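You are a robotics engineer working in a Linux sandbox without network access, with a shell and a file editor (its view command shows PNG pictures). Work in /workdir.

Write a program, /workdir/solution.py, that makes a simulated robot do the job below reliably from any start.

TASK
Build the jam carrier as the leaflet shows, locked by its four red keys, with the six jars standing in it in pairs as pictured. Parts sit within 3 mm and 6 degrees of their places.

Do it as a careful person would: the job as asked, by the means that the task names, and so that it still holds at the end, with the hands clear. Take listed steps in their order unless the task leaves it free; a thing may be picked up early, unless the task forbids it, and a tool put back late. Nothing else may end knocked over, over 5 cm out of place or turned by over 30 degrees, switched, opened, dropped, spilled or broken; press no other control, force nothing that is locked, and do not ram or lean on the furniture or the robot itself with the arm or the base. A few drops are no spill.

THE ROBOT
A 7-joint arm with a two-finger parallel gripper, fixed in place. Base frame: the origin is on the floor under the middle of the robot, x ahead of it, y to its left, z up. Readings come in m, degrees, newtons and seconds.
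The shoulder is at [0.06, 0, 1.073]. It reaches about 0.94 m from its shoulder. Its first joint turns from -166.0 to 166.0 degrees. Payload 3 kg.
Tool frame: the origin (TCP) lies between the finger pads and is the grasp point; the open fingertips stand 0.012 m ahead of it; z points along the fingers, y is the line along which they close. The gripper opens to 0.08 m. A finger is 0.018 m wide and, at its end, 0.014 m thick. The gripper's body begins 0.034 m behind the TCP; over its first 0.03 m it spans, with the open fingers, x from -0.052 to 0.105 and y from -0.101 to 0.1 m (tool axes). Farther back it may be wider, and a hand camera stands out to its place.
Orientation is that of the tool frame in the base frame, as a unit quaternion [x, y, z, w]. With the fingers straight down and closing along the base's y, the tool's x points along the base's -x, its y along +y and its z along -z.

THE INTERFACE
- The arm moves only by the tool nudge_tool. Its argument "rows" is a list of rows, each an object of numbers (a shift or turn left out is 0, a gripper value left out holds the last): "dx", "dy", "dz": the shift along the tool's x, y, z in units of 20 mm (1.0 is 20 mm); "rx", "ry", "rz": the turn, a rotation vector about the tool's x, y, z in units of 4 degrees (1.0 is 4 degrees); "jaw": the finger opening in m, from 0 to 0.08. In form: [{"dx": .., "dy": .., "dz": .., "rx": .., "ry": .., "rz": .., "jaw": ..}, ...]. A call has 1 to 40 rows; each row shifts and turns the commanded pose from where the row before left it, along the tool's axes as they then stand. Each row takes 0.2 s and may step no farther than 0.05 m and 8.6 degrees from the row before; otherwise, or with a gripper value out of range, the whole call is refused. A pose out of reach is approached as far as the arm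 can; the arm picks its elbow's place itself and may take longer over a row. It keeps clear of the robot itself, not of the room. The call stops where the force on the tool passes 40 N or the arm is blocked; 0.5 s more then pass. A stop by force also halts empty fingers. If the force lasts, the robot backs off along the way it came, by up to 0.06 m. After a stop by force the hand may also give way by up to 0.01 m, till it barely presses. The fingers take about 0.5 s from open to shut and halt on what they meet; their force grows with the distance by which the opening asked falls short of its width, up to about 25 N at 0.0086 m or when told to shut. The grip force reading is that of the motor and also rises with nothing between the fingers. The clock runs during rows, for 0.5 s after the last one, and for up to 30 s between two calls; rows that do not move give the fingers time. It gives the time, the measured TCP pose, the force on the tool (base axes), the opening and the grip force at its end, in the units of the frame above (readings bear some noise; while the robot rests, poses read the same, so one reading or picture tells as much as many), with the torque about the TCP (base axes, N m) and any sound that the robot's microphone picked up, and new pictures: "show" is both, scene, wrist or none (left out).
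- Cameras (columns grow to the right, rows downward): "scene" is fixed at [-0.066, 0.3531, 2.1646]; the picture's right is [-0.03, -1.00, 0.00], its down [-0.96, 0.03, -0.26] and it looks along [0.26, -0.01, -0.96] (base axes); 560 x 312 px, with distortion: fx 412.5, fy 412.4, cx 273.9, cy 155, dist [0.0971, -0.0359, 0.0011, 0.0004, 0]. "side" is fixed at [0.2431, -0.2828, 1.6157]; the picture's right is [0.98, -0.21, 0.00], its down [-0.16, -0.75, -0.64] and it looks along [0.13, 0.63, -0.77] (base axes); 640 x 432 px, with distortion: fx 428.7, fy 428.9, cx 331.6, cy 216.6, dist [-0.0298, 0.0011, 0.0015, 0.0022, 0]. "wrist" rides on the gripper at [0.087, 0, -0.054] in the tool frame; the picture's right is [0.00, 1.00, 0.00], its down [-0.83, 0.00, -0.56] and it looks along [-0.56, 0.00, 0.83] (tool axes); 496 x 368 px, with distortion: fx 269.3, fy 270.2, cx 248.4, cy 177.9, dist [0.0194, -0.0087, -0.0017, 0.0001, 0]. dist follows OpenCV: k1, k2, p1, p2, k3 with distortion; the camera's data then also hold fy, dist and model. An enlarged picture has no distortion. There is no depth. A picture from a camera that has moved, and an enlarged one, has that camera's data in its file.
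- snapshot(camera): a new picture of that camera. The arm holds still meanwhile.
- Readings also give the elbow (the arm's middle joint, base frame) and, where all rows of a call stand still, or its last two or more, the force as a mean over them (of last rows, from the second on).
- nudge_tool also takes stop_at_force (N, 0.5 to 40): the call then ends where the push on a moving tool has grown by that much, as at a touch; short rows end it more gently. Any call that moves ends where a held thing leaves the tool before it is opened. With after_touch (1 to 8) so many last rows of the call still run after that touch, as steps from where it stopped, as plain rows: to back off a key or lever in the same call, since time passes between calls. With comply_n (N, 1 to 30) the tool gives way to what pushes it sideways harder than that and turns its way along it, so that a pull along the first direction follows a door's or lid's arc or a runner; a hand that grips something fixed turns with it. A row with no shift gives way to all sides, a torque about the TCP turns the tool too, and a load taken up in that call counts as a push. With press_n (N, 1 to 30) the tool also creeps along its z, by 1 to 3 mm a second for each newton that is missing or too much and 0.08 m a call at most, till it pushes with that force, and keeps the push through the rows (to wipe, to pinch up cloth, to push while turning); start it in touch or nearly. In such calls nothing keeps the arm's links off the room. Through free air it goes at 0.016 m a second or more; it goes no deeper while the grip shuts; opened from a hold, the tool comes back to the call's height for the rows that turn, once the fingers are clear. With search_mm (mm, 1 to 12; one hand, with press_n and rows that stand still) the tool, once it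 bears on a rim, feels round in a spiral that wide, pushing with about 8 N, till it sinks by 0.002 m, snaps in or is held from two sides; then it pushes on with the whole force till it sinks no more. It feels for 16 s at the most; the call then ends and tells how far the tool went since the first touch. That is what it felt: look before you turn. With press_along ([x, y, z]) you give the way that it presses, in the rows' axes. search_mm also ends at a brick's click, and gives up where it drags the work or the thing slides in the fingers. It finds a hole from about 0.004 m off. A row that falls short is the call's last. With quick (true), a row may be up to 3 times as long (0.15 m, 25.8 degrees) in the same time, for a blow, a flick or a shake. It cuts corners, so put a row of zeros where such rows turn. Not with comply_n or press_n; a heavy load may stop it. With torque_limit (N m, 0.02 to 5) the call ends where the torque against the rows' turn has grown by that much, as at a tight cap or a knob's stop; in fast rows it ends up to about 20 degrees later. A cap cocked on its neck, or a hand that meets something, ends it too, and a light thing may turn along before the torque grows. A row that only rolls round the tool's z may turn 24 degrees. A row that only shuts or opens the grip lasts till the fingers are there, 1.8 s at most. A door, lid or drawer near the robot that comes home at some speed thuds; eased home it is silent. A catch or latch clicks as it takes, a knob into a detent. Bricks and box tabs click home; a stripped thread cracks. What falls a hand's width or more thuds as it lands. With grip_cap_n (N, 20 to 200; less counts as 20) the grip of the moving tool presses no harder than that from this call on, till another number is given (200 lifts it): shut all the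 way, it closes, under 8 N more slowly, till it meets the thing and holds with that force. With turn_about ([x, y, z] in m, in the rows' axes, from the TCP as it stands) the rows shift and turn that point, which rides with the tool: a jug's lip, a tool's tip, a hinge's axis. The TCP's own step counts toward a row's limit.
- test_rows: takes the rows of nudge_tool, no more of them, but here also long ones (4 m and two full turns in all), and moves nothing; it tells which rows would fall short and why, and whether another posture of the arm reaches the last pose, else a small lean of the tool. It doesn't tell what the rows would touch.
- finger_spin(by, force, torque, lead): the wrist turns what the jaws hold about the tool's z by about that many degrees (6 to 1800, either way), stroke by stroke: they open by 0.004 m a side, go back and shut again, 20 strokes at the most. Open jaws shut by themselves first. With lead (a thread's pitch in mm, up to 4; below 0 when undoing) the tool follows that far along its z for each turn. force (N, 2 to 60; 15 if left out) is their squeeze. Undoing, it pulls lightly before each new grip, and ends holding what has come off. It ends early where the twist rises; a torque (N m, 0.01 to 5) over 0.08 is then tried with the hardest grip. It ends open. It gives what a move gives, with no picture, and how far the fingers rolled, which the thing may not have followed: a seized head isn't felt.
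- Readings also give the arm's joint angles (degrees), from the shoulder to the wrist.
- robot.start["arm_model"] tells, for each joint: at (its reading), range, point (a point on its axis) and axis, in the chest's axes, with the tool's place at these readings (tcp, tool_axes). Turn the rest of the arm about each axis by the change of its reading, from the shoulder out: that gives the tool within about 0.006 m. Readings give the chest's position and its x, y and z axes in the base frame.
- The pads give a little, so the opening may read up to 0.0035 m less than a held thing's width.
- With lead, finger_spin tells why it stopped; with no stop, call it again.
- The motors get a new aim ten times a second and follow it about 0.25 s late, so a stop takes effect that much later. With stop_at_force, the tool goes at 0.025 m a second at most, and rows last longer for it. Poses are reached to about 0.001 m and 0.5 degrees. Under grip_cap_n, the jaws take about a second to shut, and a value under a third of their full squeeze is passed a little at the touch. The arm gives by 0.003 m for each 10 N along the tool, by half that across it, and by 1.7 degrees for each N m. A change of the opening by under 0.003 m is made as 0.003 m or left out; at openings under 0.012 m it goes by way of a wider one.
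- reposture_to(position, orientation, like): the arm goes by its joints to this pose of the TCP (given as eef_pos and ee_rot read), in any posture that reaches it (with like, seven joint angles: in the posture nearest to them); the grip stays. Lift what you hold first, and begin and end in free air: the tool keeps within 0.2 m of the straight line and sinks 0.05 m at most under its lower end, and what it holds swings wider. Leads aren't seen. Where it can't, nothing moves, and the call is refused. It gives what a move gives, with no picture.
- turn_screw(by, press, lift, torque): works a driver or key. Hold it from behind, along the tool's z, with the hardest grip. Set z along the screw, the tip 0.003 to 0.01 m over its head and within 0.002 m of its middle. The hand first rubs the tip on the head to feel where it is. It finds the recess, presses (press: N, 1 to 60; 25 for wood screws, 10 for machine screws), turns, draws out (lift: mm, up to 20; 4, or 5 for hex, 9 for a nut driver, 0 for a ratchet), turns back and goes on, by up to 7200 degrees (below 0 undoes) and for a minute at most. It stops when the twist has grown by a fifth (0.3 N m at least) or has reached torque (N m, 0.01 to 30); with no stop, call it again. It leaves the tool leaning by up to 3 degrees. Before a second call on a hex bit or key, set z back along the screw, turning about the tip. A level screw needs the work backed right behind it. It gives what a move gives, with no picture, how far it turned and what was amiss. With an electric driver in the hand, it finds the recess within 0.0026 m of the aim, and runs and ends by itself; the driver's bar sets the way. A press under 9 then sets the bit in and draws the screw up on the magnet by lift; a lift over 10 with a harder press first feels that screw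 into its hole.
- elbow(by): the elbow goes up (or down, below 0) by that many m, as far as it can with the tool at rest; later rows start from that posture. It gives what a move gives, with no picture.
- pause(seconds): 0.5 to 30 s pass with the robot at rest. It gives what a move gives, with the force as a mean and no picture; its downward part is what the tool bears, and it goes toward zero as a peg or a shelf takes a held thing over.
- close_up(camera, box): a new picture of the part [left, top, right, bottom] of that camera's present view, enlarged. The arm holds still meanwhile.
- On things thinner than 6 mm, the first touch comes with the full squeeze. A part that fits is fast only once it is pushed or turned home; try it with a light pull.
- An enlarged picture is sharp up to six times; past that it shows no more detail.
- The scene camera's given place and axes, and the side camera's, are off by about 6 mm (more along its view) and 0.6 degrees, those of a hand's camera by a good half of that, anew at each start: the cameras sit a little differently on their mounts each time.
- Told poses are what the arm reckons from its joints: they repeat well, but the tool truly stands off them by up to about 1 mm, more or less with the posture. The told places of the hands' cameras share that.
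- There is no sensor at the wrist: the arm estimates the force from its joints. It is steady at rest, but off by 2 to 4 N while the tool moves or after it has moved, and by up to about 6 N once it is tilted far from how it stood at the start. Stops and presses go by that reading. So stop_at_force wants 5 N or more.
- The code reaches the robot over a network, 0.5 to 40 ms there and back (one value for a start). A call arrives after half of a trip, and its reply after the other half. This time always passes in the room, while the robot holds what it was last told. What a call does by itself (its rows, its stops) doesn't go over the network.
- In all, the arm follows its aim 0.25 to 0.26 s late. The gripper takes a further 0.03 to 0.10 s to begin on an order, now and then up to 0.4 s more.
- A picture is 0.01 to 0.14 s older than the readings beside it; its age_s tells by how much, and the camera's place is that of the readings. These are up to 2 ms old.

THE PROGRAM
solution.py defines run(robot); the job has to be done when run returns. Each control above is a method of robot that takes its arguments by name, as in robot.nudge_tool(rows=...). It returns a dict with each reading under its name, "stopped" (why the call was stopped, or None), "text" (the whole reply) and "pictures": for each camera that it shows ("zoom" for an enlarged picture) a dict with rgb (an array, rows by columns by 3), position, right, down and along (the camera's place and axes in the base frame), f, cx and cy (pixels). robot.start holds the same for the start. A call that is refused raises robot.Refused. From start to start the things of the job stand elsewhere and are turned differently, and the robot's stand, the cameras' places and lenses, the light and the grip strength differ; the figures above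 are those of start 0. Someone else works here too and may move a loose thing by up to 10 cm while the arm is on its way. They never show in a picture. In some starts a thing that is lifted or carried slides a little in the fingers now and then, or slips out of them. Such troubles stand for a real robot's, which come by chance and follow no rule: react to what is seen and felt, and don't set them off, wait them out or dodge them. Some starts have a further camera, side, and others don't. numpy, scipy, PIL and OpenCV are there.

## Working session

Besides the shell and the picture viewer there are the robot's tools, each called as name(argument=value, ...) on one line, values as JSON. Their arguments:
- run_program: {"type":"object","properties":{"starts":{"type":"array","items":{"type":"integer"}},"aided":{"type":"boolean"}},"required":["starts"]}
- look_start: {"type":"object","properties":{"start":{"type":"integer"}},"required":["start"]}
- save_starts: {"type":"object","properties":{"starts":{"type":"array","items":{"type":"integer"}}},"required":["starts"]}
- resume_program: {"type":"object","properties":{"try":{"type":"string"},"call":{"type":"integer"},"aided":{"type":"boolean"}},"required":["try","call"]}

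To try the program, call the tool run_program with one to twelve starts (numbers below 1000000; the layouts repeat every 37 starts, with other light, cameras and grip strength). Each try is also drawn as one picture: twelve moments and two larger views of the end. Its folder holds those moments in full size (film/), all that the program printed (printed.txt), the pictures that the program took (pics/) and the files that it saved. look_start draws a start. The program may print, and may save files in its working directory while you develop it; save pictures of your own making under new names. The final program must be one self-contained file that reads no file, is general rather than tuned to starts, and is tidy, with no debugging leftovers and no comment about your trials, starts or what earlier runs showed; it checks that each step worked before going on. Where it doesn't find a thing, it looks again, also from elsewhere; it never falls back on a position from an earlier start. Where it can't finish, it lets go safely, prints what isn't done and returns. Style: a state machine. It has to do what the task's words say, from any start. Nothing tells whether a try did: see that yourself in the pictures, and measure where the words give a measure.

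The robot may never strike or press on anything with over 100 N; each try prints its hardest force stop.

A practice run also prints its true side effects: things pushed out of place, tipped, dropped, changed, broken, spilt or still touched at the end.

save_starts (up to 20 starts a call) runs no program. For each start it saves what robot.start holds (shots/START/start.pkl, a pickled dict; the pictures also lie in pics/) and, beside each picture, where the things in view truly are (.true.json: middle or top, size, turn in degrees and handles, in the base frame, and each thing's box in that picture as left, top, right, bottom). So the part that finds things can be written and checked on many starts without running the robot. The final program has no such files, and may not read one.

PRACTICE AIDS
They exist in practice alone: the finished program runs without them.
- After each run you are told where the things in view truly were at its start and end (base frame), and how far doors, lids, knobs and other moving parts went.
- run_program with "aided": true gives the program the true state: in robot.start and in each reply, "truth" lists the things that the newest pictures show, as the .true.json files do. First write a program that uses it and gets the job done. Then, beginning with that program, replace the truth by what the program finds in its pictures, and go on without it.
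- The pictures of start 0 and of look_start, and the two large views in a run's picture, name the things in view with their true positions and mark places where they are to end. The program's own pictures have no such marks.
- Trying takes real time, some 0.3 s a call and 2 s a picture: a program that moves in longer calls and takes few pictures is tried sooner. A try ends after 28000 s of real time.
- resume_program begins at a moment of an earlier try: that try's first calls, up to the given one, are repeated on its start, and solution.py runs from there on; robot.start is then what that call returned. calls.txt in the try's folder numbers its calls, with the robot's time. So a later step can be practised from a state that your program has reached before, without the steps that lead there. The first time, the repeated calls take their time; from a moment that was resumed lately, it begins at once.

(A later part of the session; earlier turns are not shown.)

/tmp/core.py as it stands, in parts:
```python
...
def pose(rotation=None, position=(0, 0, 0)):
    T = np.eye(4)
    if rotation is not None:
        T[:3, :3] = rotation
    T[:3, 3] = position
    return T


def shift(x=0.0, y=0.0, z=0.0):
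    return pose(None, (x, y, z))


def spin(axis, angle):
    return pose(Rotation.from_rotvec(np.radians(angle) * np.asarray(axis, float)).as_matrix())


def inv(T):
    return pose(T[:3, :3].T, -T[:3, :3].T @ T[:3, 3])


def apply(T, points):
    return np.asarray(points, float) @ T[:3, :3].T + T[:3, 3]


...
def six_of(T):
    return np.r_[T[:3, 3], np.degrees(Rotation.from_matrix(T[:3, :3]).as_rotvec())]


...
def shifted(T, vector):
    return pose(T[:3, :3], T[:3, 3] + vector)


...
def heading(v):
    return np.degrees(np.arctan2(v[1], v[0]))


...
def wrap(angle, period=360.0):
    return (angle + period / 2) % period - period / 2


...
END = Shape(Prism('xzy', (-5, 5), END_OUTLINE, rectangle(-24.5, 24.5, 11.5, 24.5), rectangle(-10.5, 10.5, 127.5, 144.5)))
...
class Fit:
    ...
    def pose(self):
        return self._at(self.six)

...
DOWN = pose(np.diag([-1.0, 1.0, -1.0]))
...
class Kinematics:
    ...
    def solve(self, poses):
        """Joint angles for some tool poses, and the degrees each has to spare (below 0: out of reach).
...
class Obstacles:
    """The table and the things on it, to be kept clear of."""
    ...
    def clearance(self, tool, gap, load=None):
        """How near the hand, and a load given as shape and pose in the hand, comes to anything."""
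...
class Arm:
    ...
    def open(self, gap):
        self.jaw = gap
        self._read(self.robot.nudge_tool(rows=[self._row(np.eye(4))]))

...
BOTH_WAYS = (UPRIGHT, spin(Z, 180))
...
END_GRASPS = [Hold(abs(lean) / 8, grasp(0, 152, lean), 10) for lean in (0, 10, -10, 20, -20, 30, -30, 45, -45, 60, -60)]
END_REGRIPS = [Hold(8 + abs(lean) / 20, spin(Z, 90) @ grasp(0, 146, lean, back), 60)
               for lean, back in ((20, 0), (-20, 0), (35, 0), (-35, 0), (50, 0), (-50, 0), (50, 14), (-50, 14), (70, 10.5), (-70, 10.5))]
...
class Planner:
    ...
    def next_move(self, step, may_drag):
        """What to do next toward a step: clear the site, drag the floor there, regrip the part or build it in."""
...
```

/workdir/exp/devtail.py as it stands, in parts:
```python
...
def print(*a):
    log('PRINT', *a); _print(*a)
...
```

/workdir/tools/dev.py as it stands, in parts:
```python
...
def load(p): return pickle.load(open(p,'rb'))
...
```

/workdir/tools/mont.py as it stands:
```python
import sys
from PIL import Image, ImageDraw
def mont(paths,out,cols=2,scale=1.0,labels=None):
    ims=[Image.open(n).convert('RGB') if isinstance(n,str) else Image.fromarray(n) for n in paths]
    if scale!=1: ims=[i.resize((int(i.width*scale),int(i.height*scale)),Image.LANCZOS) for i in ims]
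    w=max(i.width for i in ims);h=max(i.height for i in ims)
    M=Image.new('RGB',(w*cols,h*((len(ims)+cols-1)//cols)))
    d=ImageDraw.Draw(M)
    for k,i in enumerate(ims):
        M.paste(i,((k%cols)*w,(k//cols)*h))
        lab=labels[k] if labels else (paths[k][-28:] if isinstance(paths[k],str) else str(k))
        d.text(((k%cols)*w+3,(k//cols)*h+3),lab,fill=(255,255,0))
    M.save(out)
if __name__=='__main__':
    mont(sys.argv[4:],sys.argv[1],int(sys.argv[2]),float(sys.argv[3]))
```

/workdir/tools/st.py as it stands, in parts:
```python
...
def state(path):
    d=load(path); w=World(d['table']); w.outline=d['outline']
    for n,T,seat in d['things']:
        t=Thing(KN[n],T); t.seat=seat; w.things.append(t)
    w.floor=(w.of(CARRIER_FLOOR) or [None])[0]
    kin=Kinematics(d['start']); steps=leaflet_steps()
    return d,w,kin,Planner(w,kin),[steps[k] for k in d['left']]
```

```bash
cd /workdir && cat tools/build.py exp/devtail.py tools/brief.sh tools/show.py tools/st.py tools/rep.py tools/plantest.py; ls exp tools; df -h /workdir | tail -1
```

```text
"""build.py [final] [stop=N] [resume=runs/NNN_startS/state_XXXX.pkl]"""
import sys,glob,base64,zlib
a=dict(x.split('=') if '=' in x else (x,1) for x in sys.argv[1:])
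src=''.join(open(f).read() for f in sorted(glob.glob('/workdir/src/*.py')))
if 'final' not in a:
    res=base64.b64encode(zlib.compress(open(a['resume'],'rb').read())).decode() if 'resume' in a else ''
    src+=f"\n\nRESUME={res!r}\nSTOP_LEFT={a.get('stop')}\nSTATES='survey choose locate grip lift pin_bar carry drag set_down slide_on drop_key hang_side set_divider cross_divider stand_jar thread_bar push_bar release verify press slot_in put_away recover search inspect give_up'.split()\n"+open('/workdir/exp/devtail.py').read()
    if 'extra' in a: src+=open(a['extra']).read()
open('/workdir/solution.py','w').write(src); compile(src,'s','exec')


# ================================================================ development only
import resource, pickle, base64, sys, time, traceback, zlib
from PIL import Image as _Image
np.set_printoptions(precision=1, suppress=True, linewidth=220)
_LOG = []
_D = dict(calls=0, pics=0, last=None, clock=0)
def log(*a):
    with open('log.txt', 'a') as f: f.write(' '.join(' '.join(str(x) for x in a).split(' ') if a[0] == 'PRINT' else ' '.join(str(x) for x in a).split()).replace('[ ', '[').replace(' ]', ']') + '\n')
_print = print
def print(*a):
    log('PRINT', *a); _print(*a)
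class _Robot:
    def __init__(s, r): s.r = r; s.start = r.start; s.Refused = r.Refused
    def __getattr__(s, n):
        f = getattr(s.r, n)
        def g(**k):
            _D['calls'] += 1
            try: r = f(**k)
            except s.Refused as e: log('   REFUSED', n, str(e)[:300], k.get('like')); raise
            r = r; _D['last'] = r; _D['clock'] = r.get('clock') or _D['clock']
            if r.get('stopped'): log('   STOP', n, r['stopped'], '|', r['text'][:300].replace('\n', ' '))
            snd = [l for l in r['text'].split('\n') if 'sound' in l.lower() or 'hear' in l.lower()]
            if snd: log('   SOUND', snd)
            return r
        return g
_NAMES = {id(v): k for k, v in list(globals().items()) if isinstance(v, Shape)}
_pic = Arm.picture
def _picture(self, *a, **k):
    p = _pic(self, *a, **k); _D['pics'] += 1; p.n = _D['pics']; p.drawn = []
    pickle.dump(dict(rgb=p.rgb.clip(0, 255).round().astype(np.uint8), f=p.f, c=p.c, tool=p.tool, camera=p.camera, gap=self.gap, grey=self.grey, truth=_D['last'].get('truth')), open('p%03d.pkl' % p.n, 'wb'))
    return p
Arm.picture = _picture
_fit = Fit.__init__
def _fit_init(self, shape, guess, pictures, slack, *a, **k):
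    _fit(self, shape, guess, pictures, slack, *a, **k)
    who = sys._getframe(1).f_code.co_name
    if who not in ('best', 'calibrate'):
        log('   fit', who, _NAMES.get(id(shape), 'group'), [getattr(p, 'n', 0) for p in pictures], 'six', self.six, 'sup %.2f n %d' % (self.support, self.seen))
        with open('fits.pkl', 'ab') as f:
            pickle.dump(dict(who=who, shape=_NAMES.get(id(shape)) or [(_NAMES[id(s)], T) for s, T in shape.bodies], guess=guess, pose=self.pose, slack=slack, frame=self.frame, colour=self.colour,
                             pics=[getattr(p, 'n', 0) for p in pictures], others=[(_NAMES[id(s)], T) for s, T in self.others]), f)
Fit.__init__ = _fit_init
_mv = Arm.move
def _move(self, *poses, **k):
    ok = _mv(self, *poses, **k)
    if poses and (not ok or not k.get('free', True) or k.get('feel')):
        d = (self.tool[:3, 3] - poses[-1][:3, 3]); job = _D['job']
        R = job.world.floor.pose[:3, :3] if job.world.floor else np.eye(3)
        extra = ''
        if job.held is not None and job.move.step: extra = 'part-seat %s' % six_of(shift(*-job.move.seat[:3,3]) @ job.in_carrier() @ inv(pose(job.move.seat[:3,:3])))
        log('   move', sys._getframe(1).f_code.co_name, ok, 'err', d @ R, 'ang %.2f' % apart(self.tool, poses[-1])[1], 'F', self.force @ R, 'gap %.1f' % self.gap, extra)
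    return ok
Arm.move = _move
_seated = Job.seated
def _seated2(self, thing, seat, fit, within):
    ok = _seated(self, thing, seat, fit, within)
    M = shift(*apply(seat, thing.shape.middle))
    log('   RESULT', thing.kind.name, ok, six_of(inv(M) @ inv(self.world.floor.pose) @ fit.pose @ inv(seat) @ M), 'sup %.2f n %d' % (fit.support, fit.seen))
    return ok
Job.seated = _seated2
_tinit = Trouble.__init__
def _tinit2(self, m, lost=None): _tinit(self, m, lost); log('   TROUBLE', m[:150], 'call', _D['calls'], 'pic', _D['pics'])
Trouble.__init__ = _tinit2
_expect = Job.expect
def _expect2(self, T, within, points=None):
    P = self.move.thing.shape.corners if points is None else points
    log('   expect %.1f of %.1f' % (np.linalg.norm(apply(self.in_carrier(), P) - apply(T, P), axis=1).max(), within), six_of(shift(*-T[:3,3]) @ self.in_carrier() @ inv(pose(T[:3,:3])))); return _expect(self, T, within, points)
_rec = recognise
def recognise(kind, pictures, known, middle, radius, fallen=False):
    T = _rec(kind, pictures, known, middle, radius, fallen)
    if fallen:
        log('   FOUND', kind.name, [p.n for p in pictures], None if T is None else (apply(T, kind.shape.middle), 'up', T[2, :3].round(2)))
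        with open('recs.pkl', 'ab') as f: pickle.dump(dict(kind=kind.name, pics=[p.n for p in pictures], known=[(_NAMES[id(s)], P, c) for s, P, c in known], middle=middle, radius=radius, T=T), f)
    return T
Job.expect = _expect2
def _dump(job):
    kinds = {v.name: v for v in list(globals().values()) + JARS if isinstance(v, Kind)}
    w = job.world
    return dict(table=w.table, outline=w.outline, things=[(t.kind.name, t.pose, t.seat) for t in w.things], mount=job.arm.mount, grey=job.arm.grey, aim=job.arm.aim, jaw=job.arm.jaw,
                left=[job._all.index(s) for s in job.steps], may_drag=job.may_drag, calls=_D['calls'], pics=_D['pics'], start={k: v for k, v in _D['start'].items() if k in ('arm_model', 'chest axes', 'chest position')},
                cams={n: {k: (v if k != 'rgb' else v.shape) for k, v in c.items()} for n, c in _D['start']['pictures'].items()})
def _load(robot, d):
    kinds = {v.name: v for v in list(globals().values()) + JARS if isinstance(v, Kind)}
    robot.start = dict(robot.start, **d['start'])
    robot.start['pictures'] = {n: dict(c, rgb=np.zeros(c['rgb'], np.uint8)) for n, c in d['cams'].items()}
    job = Job(robot); w = job.world; w.table, w.outline = d['table'], d['outline']
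    for n, T, seat in d['things']:
        t = Thing(kinds[n], T); t.seat = seat; w.things.append(t)
    w.floor = w.of(CARRIER_FLOOR)[0]
    job.arm.mount, job.arm.grey, job.arm.aim, job.arm.jaw, job.may_drag = d['mount'], d['grey'], d['aim'], d['jaw'], d['may_drag']
    job._all = list(job.steps); job.steps = [job._all[k] for k in d['left']]
    _D['calls'], _D['pics'] = d['calls'], d['pics']
    return job
def _wrap(name):
    f = getattr(Job, name)
    def g(self):
        if name == 'choose':
            pickle.dump(_dump(self), open('state_%04d.pkl' % _D['calls'], 'wb'))
            if STOP_LEFT is not None and len(self.steps) <= STOP_LEFT: log('dev stop'); return None
        t = time.process_time(); m = self.move
        log('==', name, (m.thing.kind.name if m and name != 'choose' else 'left %d' % len(self.steps)), 'call', _D['calls'], 't', _D['clock'], 'cpu %.0f' % t, 'mb', resource.getrusage(0).ru_maxrss >> 10, 'q', self.arm.joints.round())
        return f(self)
    g.__name__ = name
    setattr(Job, name, g)
for _n in STATES:
    if hasattr(Job, _n): _wrap(_n)
def run(robot):
    robot = _Robot(robot)
    try:
        if RESUME:
            job = _load(robot, pickle.loads(zlib.decompress(base64.b64decode(RESUME)))); first = job.choose
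        else:
            job = Job(robot); job._all = list(job.steps); first = job.survey
        _D['job'] = job; _D['start'] = robot.start
        job.run(first)
    except Exception:
        print(traceback.format_exc()[-1200:])
    pickle.dump(_dump(job), open('state_end.pkl', 'wb'))
    _print('steps left', len(job.steps), 'troubles', open('log.txt').read().count('TROUBLE'))
#!/bin/bash
# brief.sh RUNDIR : troubles, results, stops
grep -E "TROUBLE|RESULT|STOP|REFUSED|SOUND|PRINT|expect|== choose" $1/log.txt | sed 's/ q \[.*//; s/the commanded pose.*//; s/the force on the tool/F/' | cut -c1-${2:-150}
"""show.py RUNDIR n1 n2 ... : pictures with the last fits drawn (cyan) ; suffix r = raw"""
import sys; sys.path.insert(0,'/workdir/tools')
from dev import *
def getpic(d,n):
    r=load(f'{d}/p{n:03d}.pkl'); p=Picture(dict(rgb=r['rgb'],f=r['f'][0],fy=r['f'][1],cx=r['c'][0],cy=r['c'][1]),r['tool'],inv(r['tool'])@r['camera'],fingers(r['tool'],r['gap']),r['grey'])
    p.rgb=r['rgb'].astype(np.float32); p.truth=r.get('truth'); p.gap=r['gap']; return p
def getfits(d):
    out=[]; f=open(f'{d}/fits.pkl','rb')
    while True:
        try: x=pickle.load(f)
        except EOFError: return out
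        x['shape']=getattr(core,x['shape']) if isinstance(x['shape'],str) else Group([(getattr(core,n),T) for n,T in x['shape']])
        x['others']=[(getattr(core,n),T) for n,T in x['others']]; out.append(x)
if __name__=='__main__':
    ims=[];labs=[]; cols=3; sc=1
    for a in sys.argv[1:]:
        if a.startswith('runs'): d=a; F=getfits(d) if os.path.exists(d+'/fits.pkl') else []; continue
        if a.startswith('c'): cols=int(a[1:]); continue
        if a.startswith('x'): sc=float(a[1:]); continue
        n=int(a.rstrip('r')); p=getpic(d,n); im=cv2.resize(p.rgb.astype(np.uint8),None,fx=sc,fy=sc,interpolation=cv2.INTER_CUBIC)
        for x in F if not a.endswith('r') else ():
            if n in x['pics'] and (n==x['pics'][-1] or x['who'] in('measure','see_carrier','check')):
                e=Edges(p,x['shape'],x['pose'],x['others'],spacing=5.0)
                for q in e.pixels: cv2.circle(im,tuple(((q+0.5)*sc*16-8).astype(int)),11,(0,255,255) if x['who']=='see_carrier' else (255,0,255) if x['colour']!='red' else (255,255,0),-1,cv2.LINE_AA,4)
        ims.append(im[::-1,::-1].copy()); labs.append(f'{d[5:]} {n}')
    mont(ims,'/workdir/pics/m.png',min(cols,len(ims)),labels=labs)
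"""offline: job from a saved state"""
import sys; sys.path.insert(0,'/workdir/tools')
from show import *
KN={v.name:v for v in list(vars(core).values())+JARS if isinstance(v,Kind)}
def state(path):
    d=load(path); w=World(d['table']); w.outline=d['outline']
    for n,T,seat in d['things']:
        t=Thing(KN[n],T); t.seat=seat; w.things.append(t)
    w.floor=(w.of(CARRIER_FLOOR) or [None])[0]
    kin=Kinematics(d['start']); steps=leaflet_steps()
    return d,w,kin,Planner(w,kin),[steps[k] for k in d['left']]
def rep(p,*pairs):
    s=open(p).read()
    for a,b in pairs:
        assert s.count(a)==1,(a,s.count(a)); s=s.replace(a,b)
    open(p,'w').write(s)
import sys; sys.path.insert(0,'/workdir/tools')
from dev import *
ims=[]; verbose=len(sys.argv)>2
for s in eval(sys.argv[1]):
    world=world7(s); K=Kinematics(load(f'/workdir/shots/{s}/start.pkl')); P=Planner(world,K); steps=leaflet_steps(); drag=True; line=f'{s}: '; t0=time.time()
    tool=shift(*world.floor.pose[:3,3]*(0.8,0.8,0)+1100*Z)@spin(Z,heading(world.floor.pose[:3,3]))@DOWN; extra=[]
    for n in range(40):
        if not steps: break
        t=time.time(); m=P.next_move(steps[0],drag)
        if m is not None and m.method=='push_bar': m.thing.seat=m.seat; m.thing.pose=world.floor.pose@m.seat; steps.pop(0); continue
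        if m is None: line+=f' FAIL({steps[0].kind.name})'; break
        th=m.thing; pick=th.pose@m.turn@m.hold; entry=m.entry if m.step is None else world.floor.pose@m.entry; place=entry@m.hold
        A=m.step.askew if m.step else [UPRIGHT]; ask=A[K.solve([shifted(entry@a@m.hold,HOVER*Z) for a in A])[1].argmax()]
        r1=P.route(tool,K.solve([tool])[0][0],shifted(pick,HOVER*Z),m.width+JAW_ROOM,world.obstacles())
        r2=[1] if m.method in('drag','push_bar') else P.route(shifted(pick,HOVER*Z),K.solve([shifted(pick,HOVER*Z)])[0][0],shifted(entry@ask@m.hold,HOVER*Z),m.width,world.obstacles(th),(th.shape,inv(m.hold)))
        h=m.hold; lean=np.degrees(np.arccos(np.clip(-h[2,2],-1,1)))
        if m.step is None: line+=f' [{m.method} {th.kind.name} {lean:.0f}]'
        elif lean>1 and m.method not in('drop_key','cross_divider') or verbose: line+=f' {th.kind.name}@{lean:.0f}'
        else: line+='.'
        if r1 is None: line+='!R1'
        if r2 is None: line+='!R2(%.1f)'%world.obstacles(th).clearance(shifted(entry@ask@m.hold,HOVER*Z),m.width)
        if verbose: print(m.method,th.kind.name,np.round(six_of(inv(DOWN)@pose(h[:3,:3]))[3:]),np.round(h[:3,3]),'t %.1f'%(time.time()-t),np.round(K.solve([pick,place])[1]),'clear %.1f'%world.obstacles(th).clearance(place,m.width+5))
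        if m.method=='drag': world.place_carrier(m.entry); drag=False
        elif m.step is None: th.pose=m.entry; extra.append((th.shape,th.pose))
        else: th.seat=m.seat; th.pose=world.floor.pose@m.seat; steps.pop(0); drag=False
        tool=shifted(th.pose@m.hold,HOVER*Z)
    print(line,'t %.0f'%(time.time()-t0),flush=True)
    w=world7(s); ims.append(plot(w,extra+[(FLOOR,world.floor.pose)]))
mont(ims,'/workdir/pics/m.png',4,labels=[str(s) for s in eval(sys.argv[1])])
exp:
W.pkl
devtail.py
e1.py
e2.py
e3.py
e4.py
e5.py
e6.py
lib0.py
mounts.pkl
x_drift.py
x_key.py

tools:
brief.sh
build.py
dev.py
mont.py
plantest.py
rect.py
rectest.py
rep.py
show.py
st.py
/dev/vda        252G  4.0G   78G   5% /
```

```bash
cd /workdir && for s in 0 1 6 9; do echo "=== $s"; grep -E "TROUBLE|STOP|SOUND|PRINT" runs/019_start$s/log.txt | sed 's/the commanded pose.*//' | cut -c1-140; done; sed -n 1,60p tools/dev.py
```

```text
=== 0
TROUBLE the floor is not where it was call 53 pic 23
STOP nudge_tool stopped in row 1: the force on the tool passed its limit at 40 N (the readings are from after the stop); 
TROUBLE the fingers have not got the key call 635 pic 213
=== 1
=== 6
STOP nudge_tool stopped in row 3: the force on the tool changed by as much as was asked; 
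TROUBLE the key does not go in call 169 pic 57
TROUBLE the long divider does not go in call 283 pic 92
TROUBLE the fingers have not got the quince jar call 399 pic 131
TROUBLE the key is not to be seen in the fingers call 616 pic 204
TROUBLE the key is not to be seen in the fingers call 619 pic 205
TROUBLE the key is not in its place call 642 pic 211
=== 9
TROUBLE the end does not go in call 75 pic 27
import glob,pickle,sys,os,time
import numpy as np
_src=''.join(open(f).read() for f in sorted(glob.glob('/workdir/src/*.py')))
open('/tmp/core.py','w').write(_src)
sys.path.insert(0,'/tmp'); sys.path.insert(0,'/workdir/tools')
from core import *
import core
from mont import mont
np.set_printoptions(precision=2,suppress=True,linewidth=200)
STARTS=[1,2,3,4,5,6,8,11,13,16,17,19]
def load(p): return pickle.load(open(p,'rb'))
def campose(d):
    return pose(Rotation.from_matrix(np.c_[d['right'],d['down'],d['along']]).as_matrix(),np.array(d['position'])*1000)
def toolpose(d): return pose(d['R'],np.array(d['eef'])*1000)
def overlay(pic,bodies,scale=2,others=(),col=(0,255,255)):
    im=cv2.resize(np.clip(pic.rgb,0,255).astype(np.uint8),None,fx=scale,fy=scale,interpolation=cv2.INTER_CUBIC)
    for shape,T in bodies:
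        e=Edges(pic,shape,T,[o for o in others if o[1] is not T],spacing=3.0)
        for p,o in zip(e.pixels,e.outline):
            cv2.circle(im,tuple(((p+0.5)*scale*16-8).astype(int)),10,col if o else (255,0,255),-1,cv2.LINE_AA,4)
    return im
def truthpose(t,z0):
    return shift(t['centre'][0]*1000,t['centre'][1]*1000,z0)@spin(Z,t['yaw'])
_a=np.radians(34.22); NOM=pose(np.array([[0,1,0],[-np.cos(_a),0,-np.sin(_a)],[-np.sin(_a),0,np.cos(_a)]]).T,(86.7,0,-53.8))
def mounts(): return load('/workdir/exp/mounts.pkl')
def pic7(s,n):
    d=load(f'/workdir/runs/007_start{s}/{n}.pkl'); return Picture(d,toolpose(d),mounts()[s],fingers(toolpose(d),80),GREY[s])
def truth7(s,name,z0=740):
    return [truthpose(t,z0) for t in load(f'/workdir/runs/007_start{s}/truth.pkl') if t['name']==name]
def rectify(p,T,ur,vr,s=4,grid=10):
    u=np.arange(ur[0]*s,ur[1]*s)/s; v=np.arange(vr[1]*s,vr[0]*s,-1)/s
    P=apply(T,np.stack(np.broadcast_arrays(u[None,:],v[:,None],0.),-1))
    px=p.project(P); im=np.clip(sample(p.rgb,px)*p.shows(px,0)[...,None],0,255).astype(np.uint8).copy()
    if grid:
        for a in np.arange(np.ceil(ur[0]/grid)*grid,ur[1],grid):
            for b in np.arange(np.ceil(vr[0]/grid)*grid,vr[1],grid):
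                cv2.circle(im,(int((a-ur[0])*s),int((vr[1]-b)*s)),2 if a%(5*grid)==0 and b%(5*grid)==0 else 0,(255,0,0) if a==0 or b==0 else (0,255,255),-1)
    return im
GREY={1:(-.05,.08),2:(.02,-.04),3:(.03,-.01),4:(0,.06),5:(-.01,.03),6:(-.02,.04),8:(-.06,.06),11:(-.02,0),13:(.01,-.04),16:(-.03,.03),17:(-.02,.03),19:(.05,-.02)}
def world7(s):
    """world from the offline recognition of runs/007"""
    w=load('/workdir/exp/W.pkl')[s]; world=World(740)
    for n,k in (('floor',CARRIER_FLOOR),('srack',RACK_OF_SIDES),('ends',RACK_OF_ENDS),('purple',JARS[0]),('yellow',JARS[1]),('red',JARS[2]),('block',KEY_BLOCK),('bar',HANDLE_BAR),('leaf',STANDING_LEAFLET),('key',RED_KEY)):
        for T in w.get(n,[]): world.add(k,T)
    world.outline=ConvexHull(np.vstack([t.corners[:,:2] for t in world.things])).equations
    return world
COL={'floor':(230,200,120),'rack of the sides':(120,70,40),'rack of the ends':(170,110,60),'tomato jar':(220,40,40),'quince jar':(230,220,40),'damson jar':(150,60,200),'key block':(200,170,120),'bar':(255,140,30),'leaflet':(230,230,230),'key':(255,0,0)}
def plot(world,extra=()):
    a=heading(world.of(STANDING_LEAFLET)[0].pose[:3,3]-(60,0,0)); V=spin(Z,90-a)@shift(-60,0,0)
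    im=np.full((350,500,3),60,np.uint8); k=0.4
    def px(P): P=apply(V,P); return np.c_[250+P[:,0]*k,350-(P[:,1]-150)*k].astype(np.int32)
    for r in (400,500,600,700,800): cv2.circle(im,(250,410),int(r*k),(100,100,100))
    for t in world.things:
        if t.kind.name in COL: cv2.fillPoly(im,[cv2.convexHull(px(t.corners)) if t.kind.name!='floor' else px(apply(t.pose,np.c_[FLOOR_OUTLINE,np.zeros(16)]))],COL[t.kind.name])
    for shape,T in extra: cv2.polylines(im,[cv2.convexHull(px(apply(T,shape.corners)))],True,(0,255,255))
    return im
```

```bash
cd /workdir && grep -n -E "TROUBLE|FOUND|== (grip|locate|search)" runs/019_start17/log.txt | cut -c1-150 | head -50; cat runs/019_start17/calls.txt | sed -n 1,5p
```

```text
2:FOUND key [9, 10] (array([625.2, 284.5, 758.6]), 'up', array([0., -0., 1.]))
3:FOUND key [11, 12] (array([550.9, 216.8, 758.8]), 'up', array([-0., 0., 1.]))
4:FOUND key [13, 14] (array([452.2, 156.9, 759.1]), 'up', array([-0., 0., 1.]))
5:FOUND key [15, 16] (array([658.9, 63. , 758.6]), 'up', array([-0., -0., 1.]))
7:== locate quince jar call 33 t 61.7 cpu 28 mb 291 q [-11. 12. 11. 132. 7. 31. -52.]
10:== grip quince jar call 39 t 77.1 cpu 28 mb 291 q [31. 33. 3. 108. -2. 39. 75.]
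22:== locate floor call 52 t 91.3 cpu 31 mb 291 q [23. 22. 9. 115. -4. 45. 34.]
25:== grip floor call 58 t 97.8 cpu 31 mb 291 q [40. 53. 16. 83. -18. 46. 14.]
32:== locate end call 70 t 114.3 cpu 32 mb 291 q [27. 24. 21. 106. -11. 52. -38.]
35:== grip end call 76 t 121.9 cpu 32 mb 291 q [51. 67. 39. 48. -6. 64. -77.]
63:== locate end call 105 t 151.8 cpu 35 mb 291 q [45. 17. 9. 104. -3. 59. -43.]
66:== grip end call 111 t 160.7 cpu 35 mb 291 q [68. 54. 5. 71. -67. 15. -107.]
68:TROUBLE the fingers have not got the end call 113 pic 42
71:== search end call 116 t 167.2 cpu 35 mb 291 q [67. 49. 8. 74. -65. 17. -110.]
72:FOUND end [43, 44] (array([304.5, 837.1, 823.3]), 'up', array([0., -0., 1.]))
73:FOUND end [45, 46] None
75:== locate end call 125 t 181.9 cpu 39 mb 291 q [56. 43. 16. 63. -5. 70. -45.]
78:== grip end call 131 t 190.9 cpu 40 mb 291 q [69. 54. 4. 71. -67. 14. -107.]
80:TROUBLE the fingers have not got the end call 133 pic 49
83:== search end call 136 t 197.5 cpu 40 mb 291 q [67. 49. 7. 75. -65. 16. -110.]
84:FOUND end [50, 51] (array([308.3, 841.7, 821.3]), 'up', array([0., -0., 1.]))
85:FOUND end [52, 53] None
87:== locate end call 145 t 212.6 cpu 44 mb 291 q [57. 45. 16. 59. -6. 72. -45.]
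90:== grip end call 151 t 221.2 cpu 44 mb 291 q [69. 54. 4. 71. -67. 13. -107.]
92:TROUBLE the fingers have not got the end call 153 pic 56
95:== search end call 156 t 227.5 cpu 44 mb 291 q [67. 49. 7. 75. -65. 16. -111.]
96:FOUND end [57, 58] (array([305.8, 833.5, 828.3]), 'up', array([0., -0., 1.]))
97:FOUND end [59, 60] None
99:== locate end call 165 t 245.0 cpu 47 mb 291 q [56. 42. 15. 63. -5. 70. -45.]
102:== grip end call 171 t 254.0 cpu 47 mb 291 q [70. 54. 3. 71. -64. 13. -109.]
104:TROUBLE the fingers have not got the end call 173 pic 63
107:== search end call 176 t 260.5 cpu 47 mb 291 q [68. 49. 6. 75. -62. 16. -113.]
108:FOUND end [64, 65] (array([306.2, 837. , 823.8]), 'up', array([0., 0., 1.]))
109:FOUND end [66, 67] None
111:== locate end call 185 t 275.8 cpu 51 mb 291 q [58. 43. 13. 63. -3. 70. -46.]
114:== grip end call 191 t 284.2 cpu 52 mb 291 q [72. 54. -1. 71. -62. 11. -109.]
116:TROUBLE the fingers have not got the end call 193 pic 70
119:== search end call 196 t 291.1 cpu 52 mb 291 q [70. 48. 2. 75. -60. 14. -112.]
120:FOUND end [71, 72, 73, 74, 75] (array([306.4, 843.3, 820.2]), 'up', array([-0., -0., 1.]))
121:FOUND end [76, 77] None
123:== locate end call 212 t 317.5 cpu 56 mb 291 q [46. 50. 37. 58. -23. 73. -38.]
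126:== grip end call 218 t 324.5 cpu 56 mb 291 q [76. 54. -8. 72. -53. 8. -113.]
128:TROUBLE the fingers have not got the end call 220 pic 80
131:== search end call 223 t 330.8 cpu 56 mb 291 q [74. 48. -4. 76. -52. 11. -116.]
132:FOUND end [81, 82] (array([304.3, 834.8, 827.8]), 'up', array([0., 0., 1.]))
133:FOUND end [83, 84] None
135:== locate end call 232 t 348.0 cpu 59 mb 291 q [67. 42. -1. 62. 7. 71. -50.]
138:== grip end call 238 t 356.9 cpu 59 mb 291 q [78. 54. -10. 73. -48. 7. -118.]
140:TROUBLE the fingers have not got the end call 240 pic 87
143:== search end call 243 t 363.6 cpu 59 mb 291 q [76. 49. -6. 76. -48. 10. -120.]
1 3.4 s nudge_tool
2 3.4 s snapshot
3 4.7 s reposture_to
4 6.0 s reposture_to
5 6.0 s snapshot
```

```bash
cd /workdir && sed -n 60,76p runs/019_start17/log.txt | cut -c1-200; export OMP_NUM_THREADS=1; python tools/show.py runs/019_start17 39 40 41 42 43r 44r 45r 46r c4
```

```text
fit measure END [38, 39, 37] six [-0.8 -1.3 -8.6 3. -1. 0.4] sup 0.48 n 359
RESULT end True [-1.4 0.1 1.5 -0. -0.1 -0.2] sup 0.44 n 357
== choose left 18 call 105 t 151.8 cpu 34 mb 291 q [45. 17. 9. 104. -3. 59. -43.]
== locate end call 105 t 151.8 cpu 35 mb 291 q [45. 17. 9. 104. -3. 59. -43.]
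fit sight END [41] six [0.8 -1. 0.5 -0.1 -0. -0.] sup 0.65 n 197
fit sight END [41, 42] six [-0.1 0.1 0.1 -0.1 -0.1 -0.] sup 0.71 n 405
== grip end call 111 t 160.7 cpu 35 mb 291 q [68. 54. 5. 71. -67. 15. -107.]
move grip True err [0.3 0.1 0.2] ang 0.31 F [1.7 0.1 0.5] gap 74.0
TROUBLE the fingers have not got the end call 113 pic 42
== recover end call 113 t 163.5 cpu 35 mb 291 q [69. 56. 3. 70. -69. 14. -104.]
move back_off True err [0.3 0.3 -0.2] ang 0.10 F [0.5 0.4 -0.9] gap 74.0
== search end call 116 t 167.2 cpu 35 mb 291 q [67. 49. 8. 74. -65. 17. -110.]
FOUND end [43, 44] (array([304.5, 837.1, 823.3]), 'up', array([0., -0., 1.]))
FOUND end [45, 46] None
== choose left 18 call 125 t 181.9 cpu 38 mb 291 q [56. 43. 16. 63. -5. 70. -45.]
== locate end call 125 t 181.9 cpu 39 mb 291 q [56. 43. 16. 63. -5. 70. -45.]
fit sight END [48] six [-1.9 4.7 4.1 -0.8 -0.1 -0.2] sup 0.66 n 204
```

View /workdir/pics/m.png

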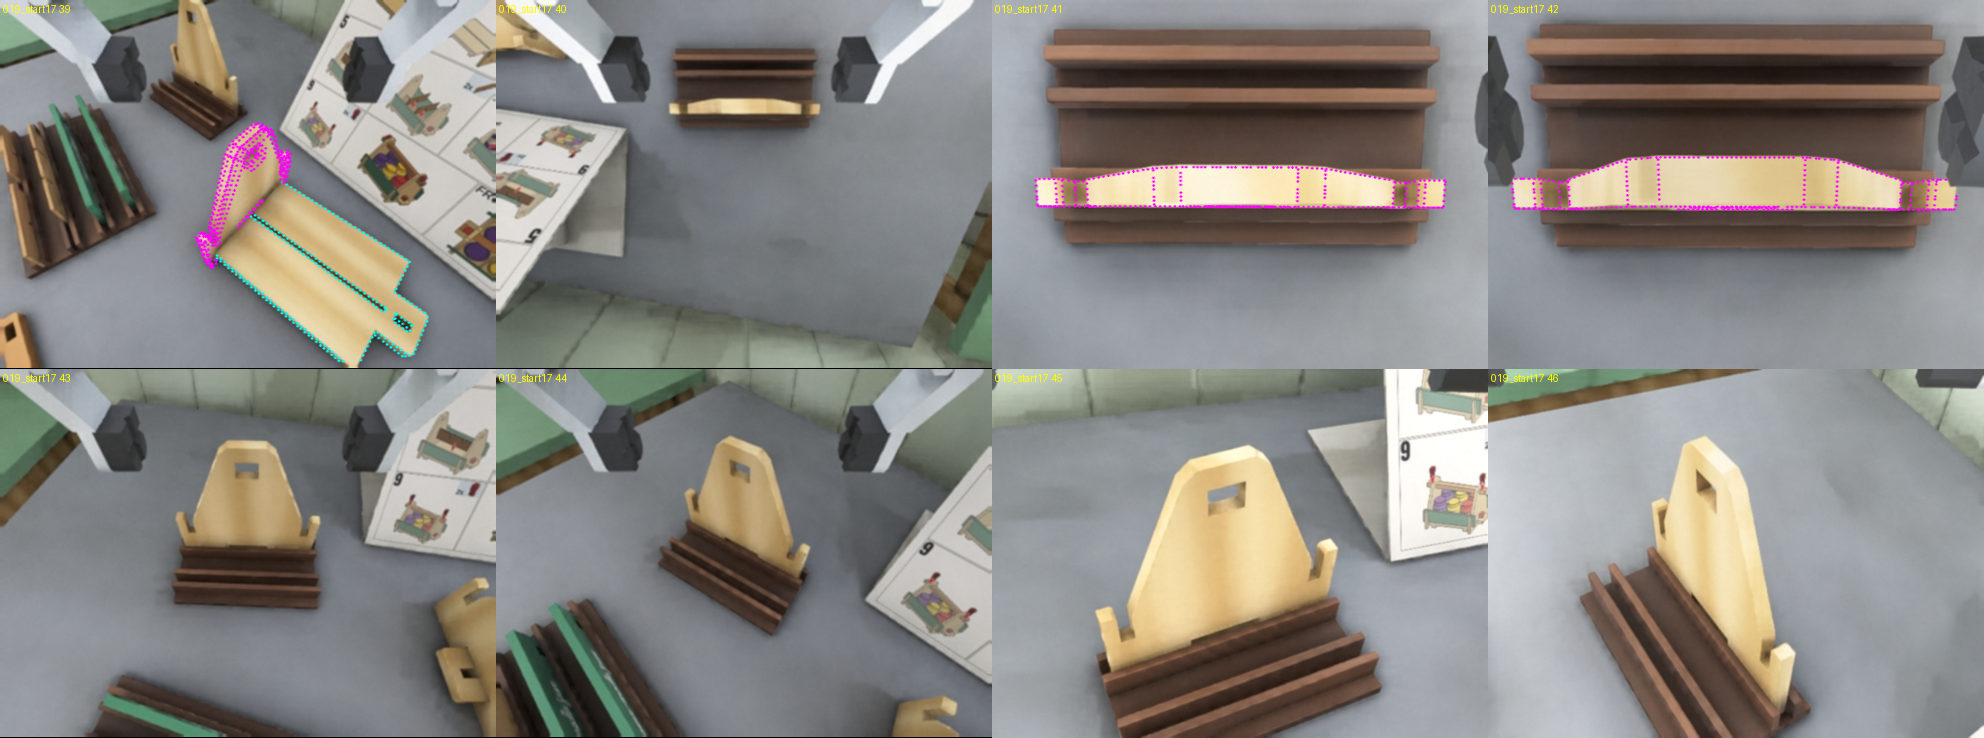

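```bash
cd /workdir && ls shots/17 shots/17/pics; python - <<'E'
import json,glob,numpy as np
for s in range(20):
    fs=sorted(glob.glob(f'shots/{s}/pics/*scene*.true.json'))
    if not fs: print(s,'none'); continue
    t=json.load(open(fs[0]))
    if s==17: print(json.dumps(t)[:1500])
E
```

```text
shots/17:
pics
start.pkl

shots/17/pics:
000_scene.json
000_scene.png
000_scene.true.json
000_side.json
000_side.png
000_side.true.json
000_wrist.json
000_wrist.png
000_wrist.true.json
{"time_s": 0.0, "things": [{"name": "carrier floor", "centre": [0.413, 0.491, 0.752], "size": [0.254, 0.136, 0.024], "yaw": 49.0, "tilt": 0, "foot_top_z": [0.74, 0.764], "box": [239, 154, 286, 193]}, {"name": "carrier end", "centre": [0.277, 0.791, 0.827], "size": [0.156, 0.01, 0.159], "yaw": -34.0, "tilt": 0, "foot_top_z": [0.748, 0.907], "box": [255, 227, 276, 260]}, {"name": "carrier side", "centre": [0.16, 0.634, 0.771], "size": [0.226, 0.008, 0.046], "yaw": -48.0, "tilt": 0, "foot_top_z": [0.748, 0.794], "box": [290, 197, 310, 244]}, {"name": "short divider", "centre": [0.053, 0.633, 0.766], "size": [0.118, 0.004, 0.036], "yaw": -48.0, "tilt": 0, "foot_top_z": [0.748, 0.784], "box": [315, 216, 326, 241]}, {"name": "carrier end", "centre": [0.305, 0.832, 0.827], "size": [0.156, 0.01, 0.159], "yaw": -34.0, "tilt": 0, "foot_top_z": [0.748, 0.907], "box": [246, 232, 267, 267]}, {"name": "carrier side", "centre": [0.19, 0.661, 0.771], "size": [0.226, 0.008, 0.046], "yaw": -48.0, "tilt": 0, "foot_top_z": [0.748, 0.794], "box": [283, 200, 302, 247]}, {"name": "short divider", "centre": [0.149, 0.528, 0.766], "size": [0.118, 0.004, 0.036], "yaw": -48.0, "tilt": 0, "foot_top_z": [0.748, 0.784], "box": [305, 189, 314, 212]}, {"name": "long divider", "centre": [0.131, 0.607, 0.769], "size": [0.178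, 0.004, 0.042], "yaw": -48.0, "tilt": 0, "foot_top_z": [0.748, 0.79], "box": [300, 199, 315, 235]}, {"name": "handle bar", "centre": [0.277, 0.34, 0.748], "size": [0.254, 0.02, 0.016], "y
```

```bash
cd /workdir && export OMP_NUM_THREADS=1; cat > /tmp/ends.py <<'E'
import sys; sys.path.insert(0,'/workdir/tools')
from dev import *
import json
for s in range(20):
    t=json.load(open(f'shots/{s}/pics/000_scene.true.json'))['things']
    K=Kinematics(load(f'shots/{s}/start.pkl')); line=f'{s}: sh {K.shoulder.round()}'
    for e in t:
        if e['name']=='carrier end':
            c=np.array(e['centre'])*1000; o=c-K.shoulder; T=shift(c[0],c[1],748)@spin(Z,e['yaw'])
            best=None
            for h in END_GRASPS:
                tools=[shifted(T@turn@h.pose,r*Z) for turn in BOTH_WAYS for r in (0,30,100)]
                sp=K.solve(tools)[1].reshape(2,3)
                if sp.min(1).max()>2: best=(round(h.cost*8),sp[sp.min(1).argmax()].round()); break
            line+=f' | r {np.hypot(*o[:2]):.0f} ang {wrap(e["yaw"]+90-heading(o),180):.0f} {best}'
    print(line)
    if s==0: print(sorted(set(e['name'] for e in t)))
E
python /tmp/ends.py
```

```text
0: sh [  60.   -0. 1073.] | r 714 ang -56 (0, array([56., 55., 51.])) | r 743 ang -53 (0, array([45., 45., 40.]))
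['carrier end', 'carrier floor', 'carrier side', 'damson jam jar', 'handle bar', 'long divider', 'quince jam jar', 'short divider', 'wooden key']
1: sh [  60.    0. 1073.] | r 728 ang -20 (0, array([51., 50., 46.])) | r 776 ang -19 (0, array([30., 29., 23.]))
2: sh [  60.    0. 1073.] | r 701 ang -13 (0, array([60., 59., 56.])) | r 749 ang -12 (0, array([43., 42., 37.]))
3: sh [  60.    0. 1073.] | r 719 ang -20 (0, array([54., 53., 50.])) | r 767 ang -19 (0, array([35., 34., 29.]))
4: sh [  60.   -0. 1073.] | r 722 ang -21 (0, array([53., 52., 48.])) | r 769 ang -20 (0, array([34., 33., 27.]))
5: sh [  60.   -0. 1073.] | r 748 ang -17 (0, array([44., 43., 38.])) | r 796 ang -16 (10, array([19., 19., 14.]))
6: sh [  60.   -0. 1073.] | r 727 ang -18 (0, array([51., 51., 47.])) | r 775 ang -17 (0, array([31., 30., 23.]))
7: sh [  60.    0. 1073.] | r 665 ang -23 (0, array([68., 70., 66.])) | r 711 ang -21 (0, array([57., 56., 52.]))
8: sh [  60.    0. 1073.] | r 677 ang 4 (0, array([66., 66., 63.])) | r 726 ang 4 (0, array([52., 51., 47.]))
9: sh [  60.   -0. 1073.] | r 795 ang -43 (10, array([6., 5., 2.])) | r 832 ang -41 (20, array([10.,  9.,  5.]))
10: sh [  60.    0. 1073.] | r 737 ang -38 (0, array([48., 47., 43.])) | r 776 ang -36 (0, array([30., 29., 23.]))
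11: sh [  60.   -0. 1073.] | r 755 ang -19 (0, array([41., 40., 35.])) | r 802 ang -17 (10, array([17., 17.,  8.]))
12: sh [  60.   -0. 1073.] | r 783 ang -23 (0, array([26., 25., 17.])) | r 830 ang -22 (30, array([13., 13.,  5.]))
13: sh [  60.   -0. 1073.] | r 747 ang -18 (0, array([44., 43., 38.])) | r 794 ang -17 (10, array([19., 18., 17.]))
14: sh [  60.    0. 1073.] | r 721 ang -23 (0, array([54., 53., 49.])) | r 767 ang -22 (0, array([35., 34., 29.]))
15: sh [  60.    0. 1073.] | r 787 ang -24 (0, array([23., 22., 13.])) | r 833 ang -23 (30, array([13., 13.,  5.]))
16: sh [  60.   -0. 1073.] | r 809 ang -53 (10, array([28., 27., 21.])) | r 840 ang -50 (20, array([22., 22., 17.]))
17: sh [  60.   -0. 1073.] | r 820 ang -19 (30, array([18., 17., 11.])) | r 867 ang -18 None
18: sh [  60.    0. 1073.] | r 711 ang -5 (0, array([57., 56., 52.])) | r 761 ang -5 (0, array([38., 37., 32.]))
19: sh [  60.   -0. 1073.] | r 760 ang 10 (0, array([38., 37., 32.])) | r 809 ang 10 (30, array([14., 13.,  3.]))
```

```bash
cd /workdir && export OMP_NUM_THREADS=1; cat > /tmp/e17.py <<'E'
import sys; sys.path.insert(0,'/workdir/tools')
from st import *
d,w,kin,P,steps=state('runs/019_start17/state_0105.pkl')
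m=P.next_move(steps[0],False)
print(m.method,m.width,m.hold.round(2),m.entry.round(1), m.thing.pose.round(1))
for h in END_REGRIPS:
    # width of the end under the pads
    pts=apply(inv(h.pose),END.cloud)
    ok=(np.abs(pts[:,0])<9)&(pts[:,2]>-7)&(pts[:,2]<12)
    ok2=(np.abs(pts[:,0])<10.5)&(pts[:,2]>-34)&(pts[:,2]<-7)
    print(h.cost, np.round(six_of(inv(DOWN)@inv(spin(Z,90))@h.pose),0), 'width %.1f'%(2*np.abs(pts[ok,1]).max()), ok2.sum(), Obstacles([(END,np.eye(4))],-100).clearance(h.pose,74).round(1))
E
python /tmp/e17.py
```

```text
set_down 60 [[ -0.    -1.    -0.     0.  ]
 [ -0.64   0.    -0.77  10.72]
 [  0.77   0.    -0.64 155.  ]
 [  0.     0.     0.     1.  ]] [[  0.9   0.5   0.  325.1]
 [ -0.5   0.9   0.  414.8]
 [  0.    0.    1.  740.1]
 [  0.    0.    0.    1. ]] [[ -0.8  -0.6   0.  303.8]
 [  0.6  -0.8   0.  830.4]
 [ -0.    0.    1.  748.7]
 [  0.    0.    0.    1. ]]
9.0 [   0.    0. -146.    0.   20.    0.] width 62.2 115 4.7
9.0 [   0.    0. -146.    0.  -20.    0.] width 62.2 115 4.7
9.75 [   0.    0. -146.    0.   35.    0.] width 62.2 88 4.6
9.75 [   0.    0. -146.    0.  -35.    0.] width 62.2 88 4.6
10.5 [   0.    0. -146.    0.   50.    0.] width 62.2 73 4.6
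10.5 [   0.    0. -146.    0.  -50.    0.] width 62.2 73 4.6
10.5 [ -11.    0. -155.    0.   50.    0.] width 54.3 0 8.3
10.5 [  11.    0. -155.    0.  -50.    0.] width 54.3 0 8.3
11.5 [ -10.    0. -150.    0.   70.    0.] width 56.7 0 6.9
11.5 [  10.    0. -150.    0.  -70.    0.] width 56.7 0 6.9
```

```bash
cd /workdir && export OMP_NUM_THREADS=1; L=runs/019_start0/log.txt; n=$(grep -n "call 635" $L | head -1 | cut -d: -f1); sed -n "$((n-8)),$((n+22))p" $L | cut -c1-220; python tools/show.py runs/019_start0 211 212 213 214r c4
```

```text
RESULT key True [-2.9 -0.7 -1.9 -0.2 -0.5 0.8] sup 0.75 n 104
== choose left 1 call 627 t 834.6 cpu 76 mb 289 q [43. 12. -11. 101. 2. 67. -47.]
== locate key call 627 t 834.6 cpu 76 mb 289 q [43. 12. -11. 101. 2. 67. -47.]
fit sight KEY [212] six [-0.7 0.6 -1.1 -0. 0.1 -0.4] sup 0.85 n 101
fit sight KEY [212, 213] six [0.2 0.1 0.3 -0.2 0.1 -0.7] sup 0.73 n 248
== grip key call 633 t 840.0 cpu 76 mb 289 q [31. 17. -10. 146. 11. 17. -124.]
move grip True err [-0.4 -0.2 0.] ang 0.25 F [0. -1.1 4.7] gap 30.2
STOP nudge_tool stopped in row 1: the force on the tool passed its limit at 40 N (the readings are from after the stop); the commanded pose is now the measured one | clock: 842.4 eef_pos: [0.4842, 0.1419, 0.7764] ee_rot:
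TROUBLE the fingers have not got the key call 635 pic 213
== recover key call 635 t 842.4 cpu 76 mb 289 q [29. 22. -8. 145. 13. 14. -125.]
move back_off True err [-0.2 -0.2 0.6] ang 0.11 F [-0.2 -1.4 -0.1] gap 33.0
== search key call 638 t 846.0 cpu 76 mb 289 q [32. 4. -14. 148. 2. 28. -118.]
fit measure KEY [214, 215, 216] six [0. 0. 0. 0. 0. 0.] sup 0.00 n 0
fit measure KEY [214, 215, 216] six [0. 0. 0. 0. 0. 0.] sup 0.00 n 0
fit measure KEY [214, 215, 216] six [0. 0. 0. 0. 0. 0.] sup 0.00 n 0
FOUND key [214, 215, 216] (array([482.3, 146.9, 758.8]), 'up', array([-0., 0., 1.]))
FOUND key [217, 218] None
== choose left 1 call 649 t 864.0 cpu 80 mb 290 q [43. -12. -34. 161. -1. 24. -50.]
== locate key call 649 t 864.0 cpu 81 mb 290 q [43. -12. -34. 161. -1. 24. -50.]
fit sight KEY [220] six [2.8 -1.6 0.2 0. 0. 1.] sup 0.78 n 104
fit sight KEY [220, 221] six [-0.4 -0.2 1.7 -0.1 0. 0.5] sup 0.70 n 243
== grip key call 655 t 872.0 cpu 81 mb 290 q [18. 15. 1. 147. 0. 18. 62.]
move grip True err [-0.1 -0.5 0.4] ang 0.27 F [-0.1 -2. 2.4] gap 29.6
== lift key call 657 t 874.6 cpu 81 mb 290 q [19. 20. -0. 146. -0. 14. 64.]
== carry key call 659 t 876.9 cpu 81 mb 290 q [19. 3. -0. 148. -0. 30. 64.]
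fit see_held KEY [222] six [-2.6 -0. 0.3 0.2 1. 0.] sup 0.87 n 124
== set_down key call 661 t 878.9 cpu 81 mb 290 q [19. 19. 6. 125. -4. 36. 28.]
fit see_held KEY [223] six [-1.1 0. 0.4 0.1 1.2 -0.] sup 0.89 n 126
move set_down True err [-0. -0.3 0.1] ang 0.26 F [-1.5 -1.4 2.9] gap 15.3
== release key call 664 t 882.5 cpu 81 mb 290 q [21. 31. 4. 124. -7. 22. 30.]
== verify key call 668 t 885.4 cpu 81 mb 290 q [20. 18. 6. 126. -4. 34. 28.]
```

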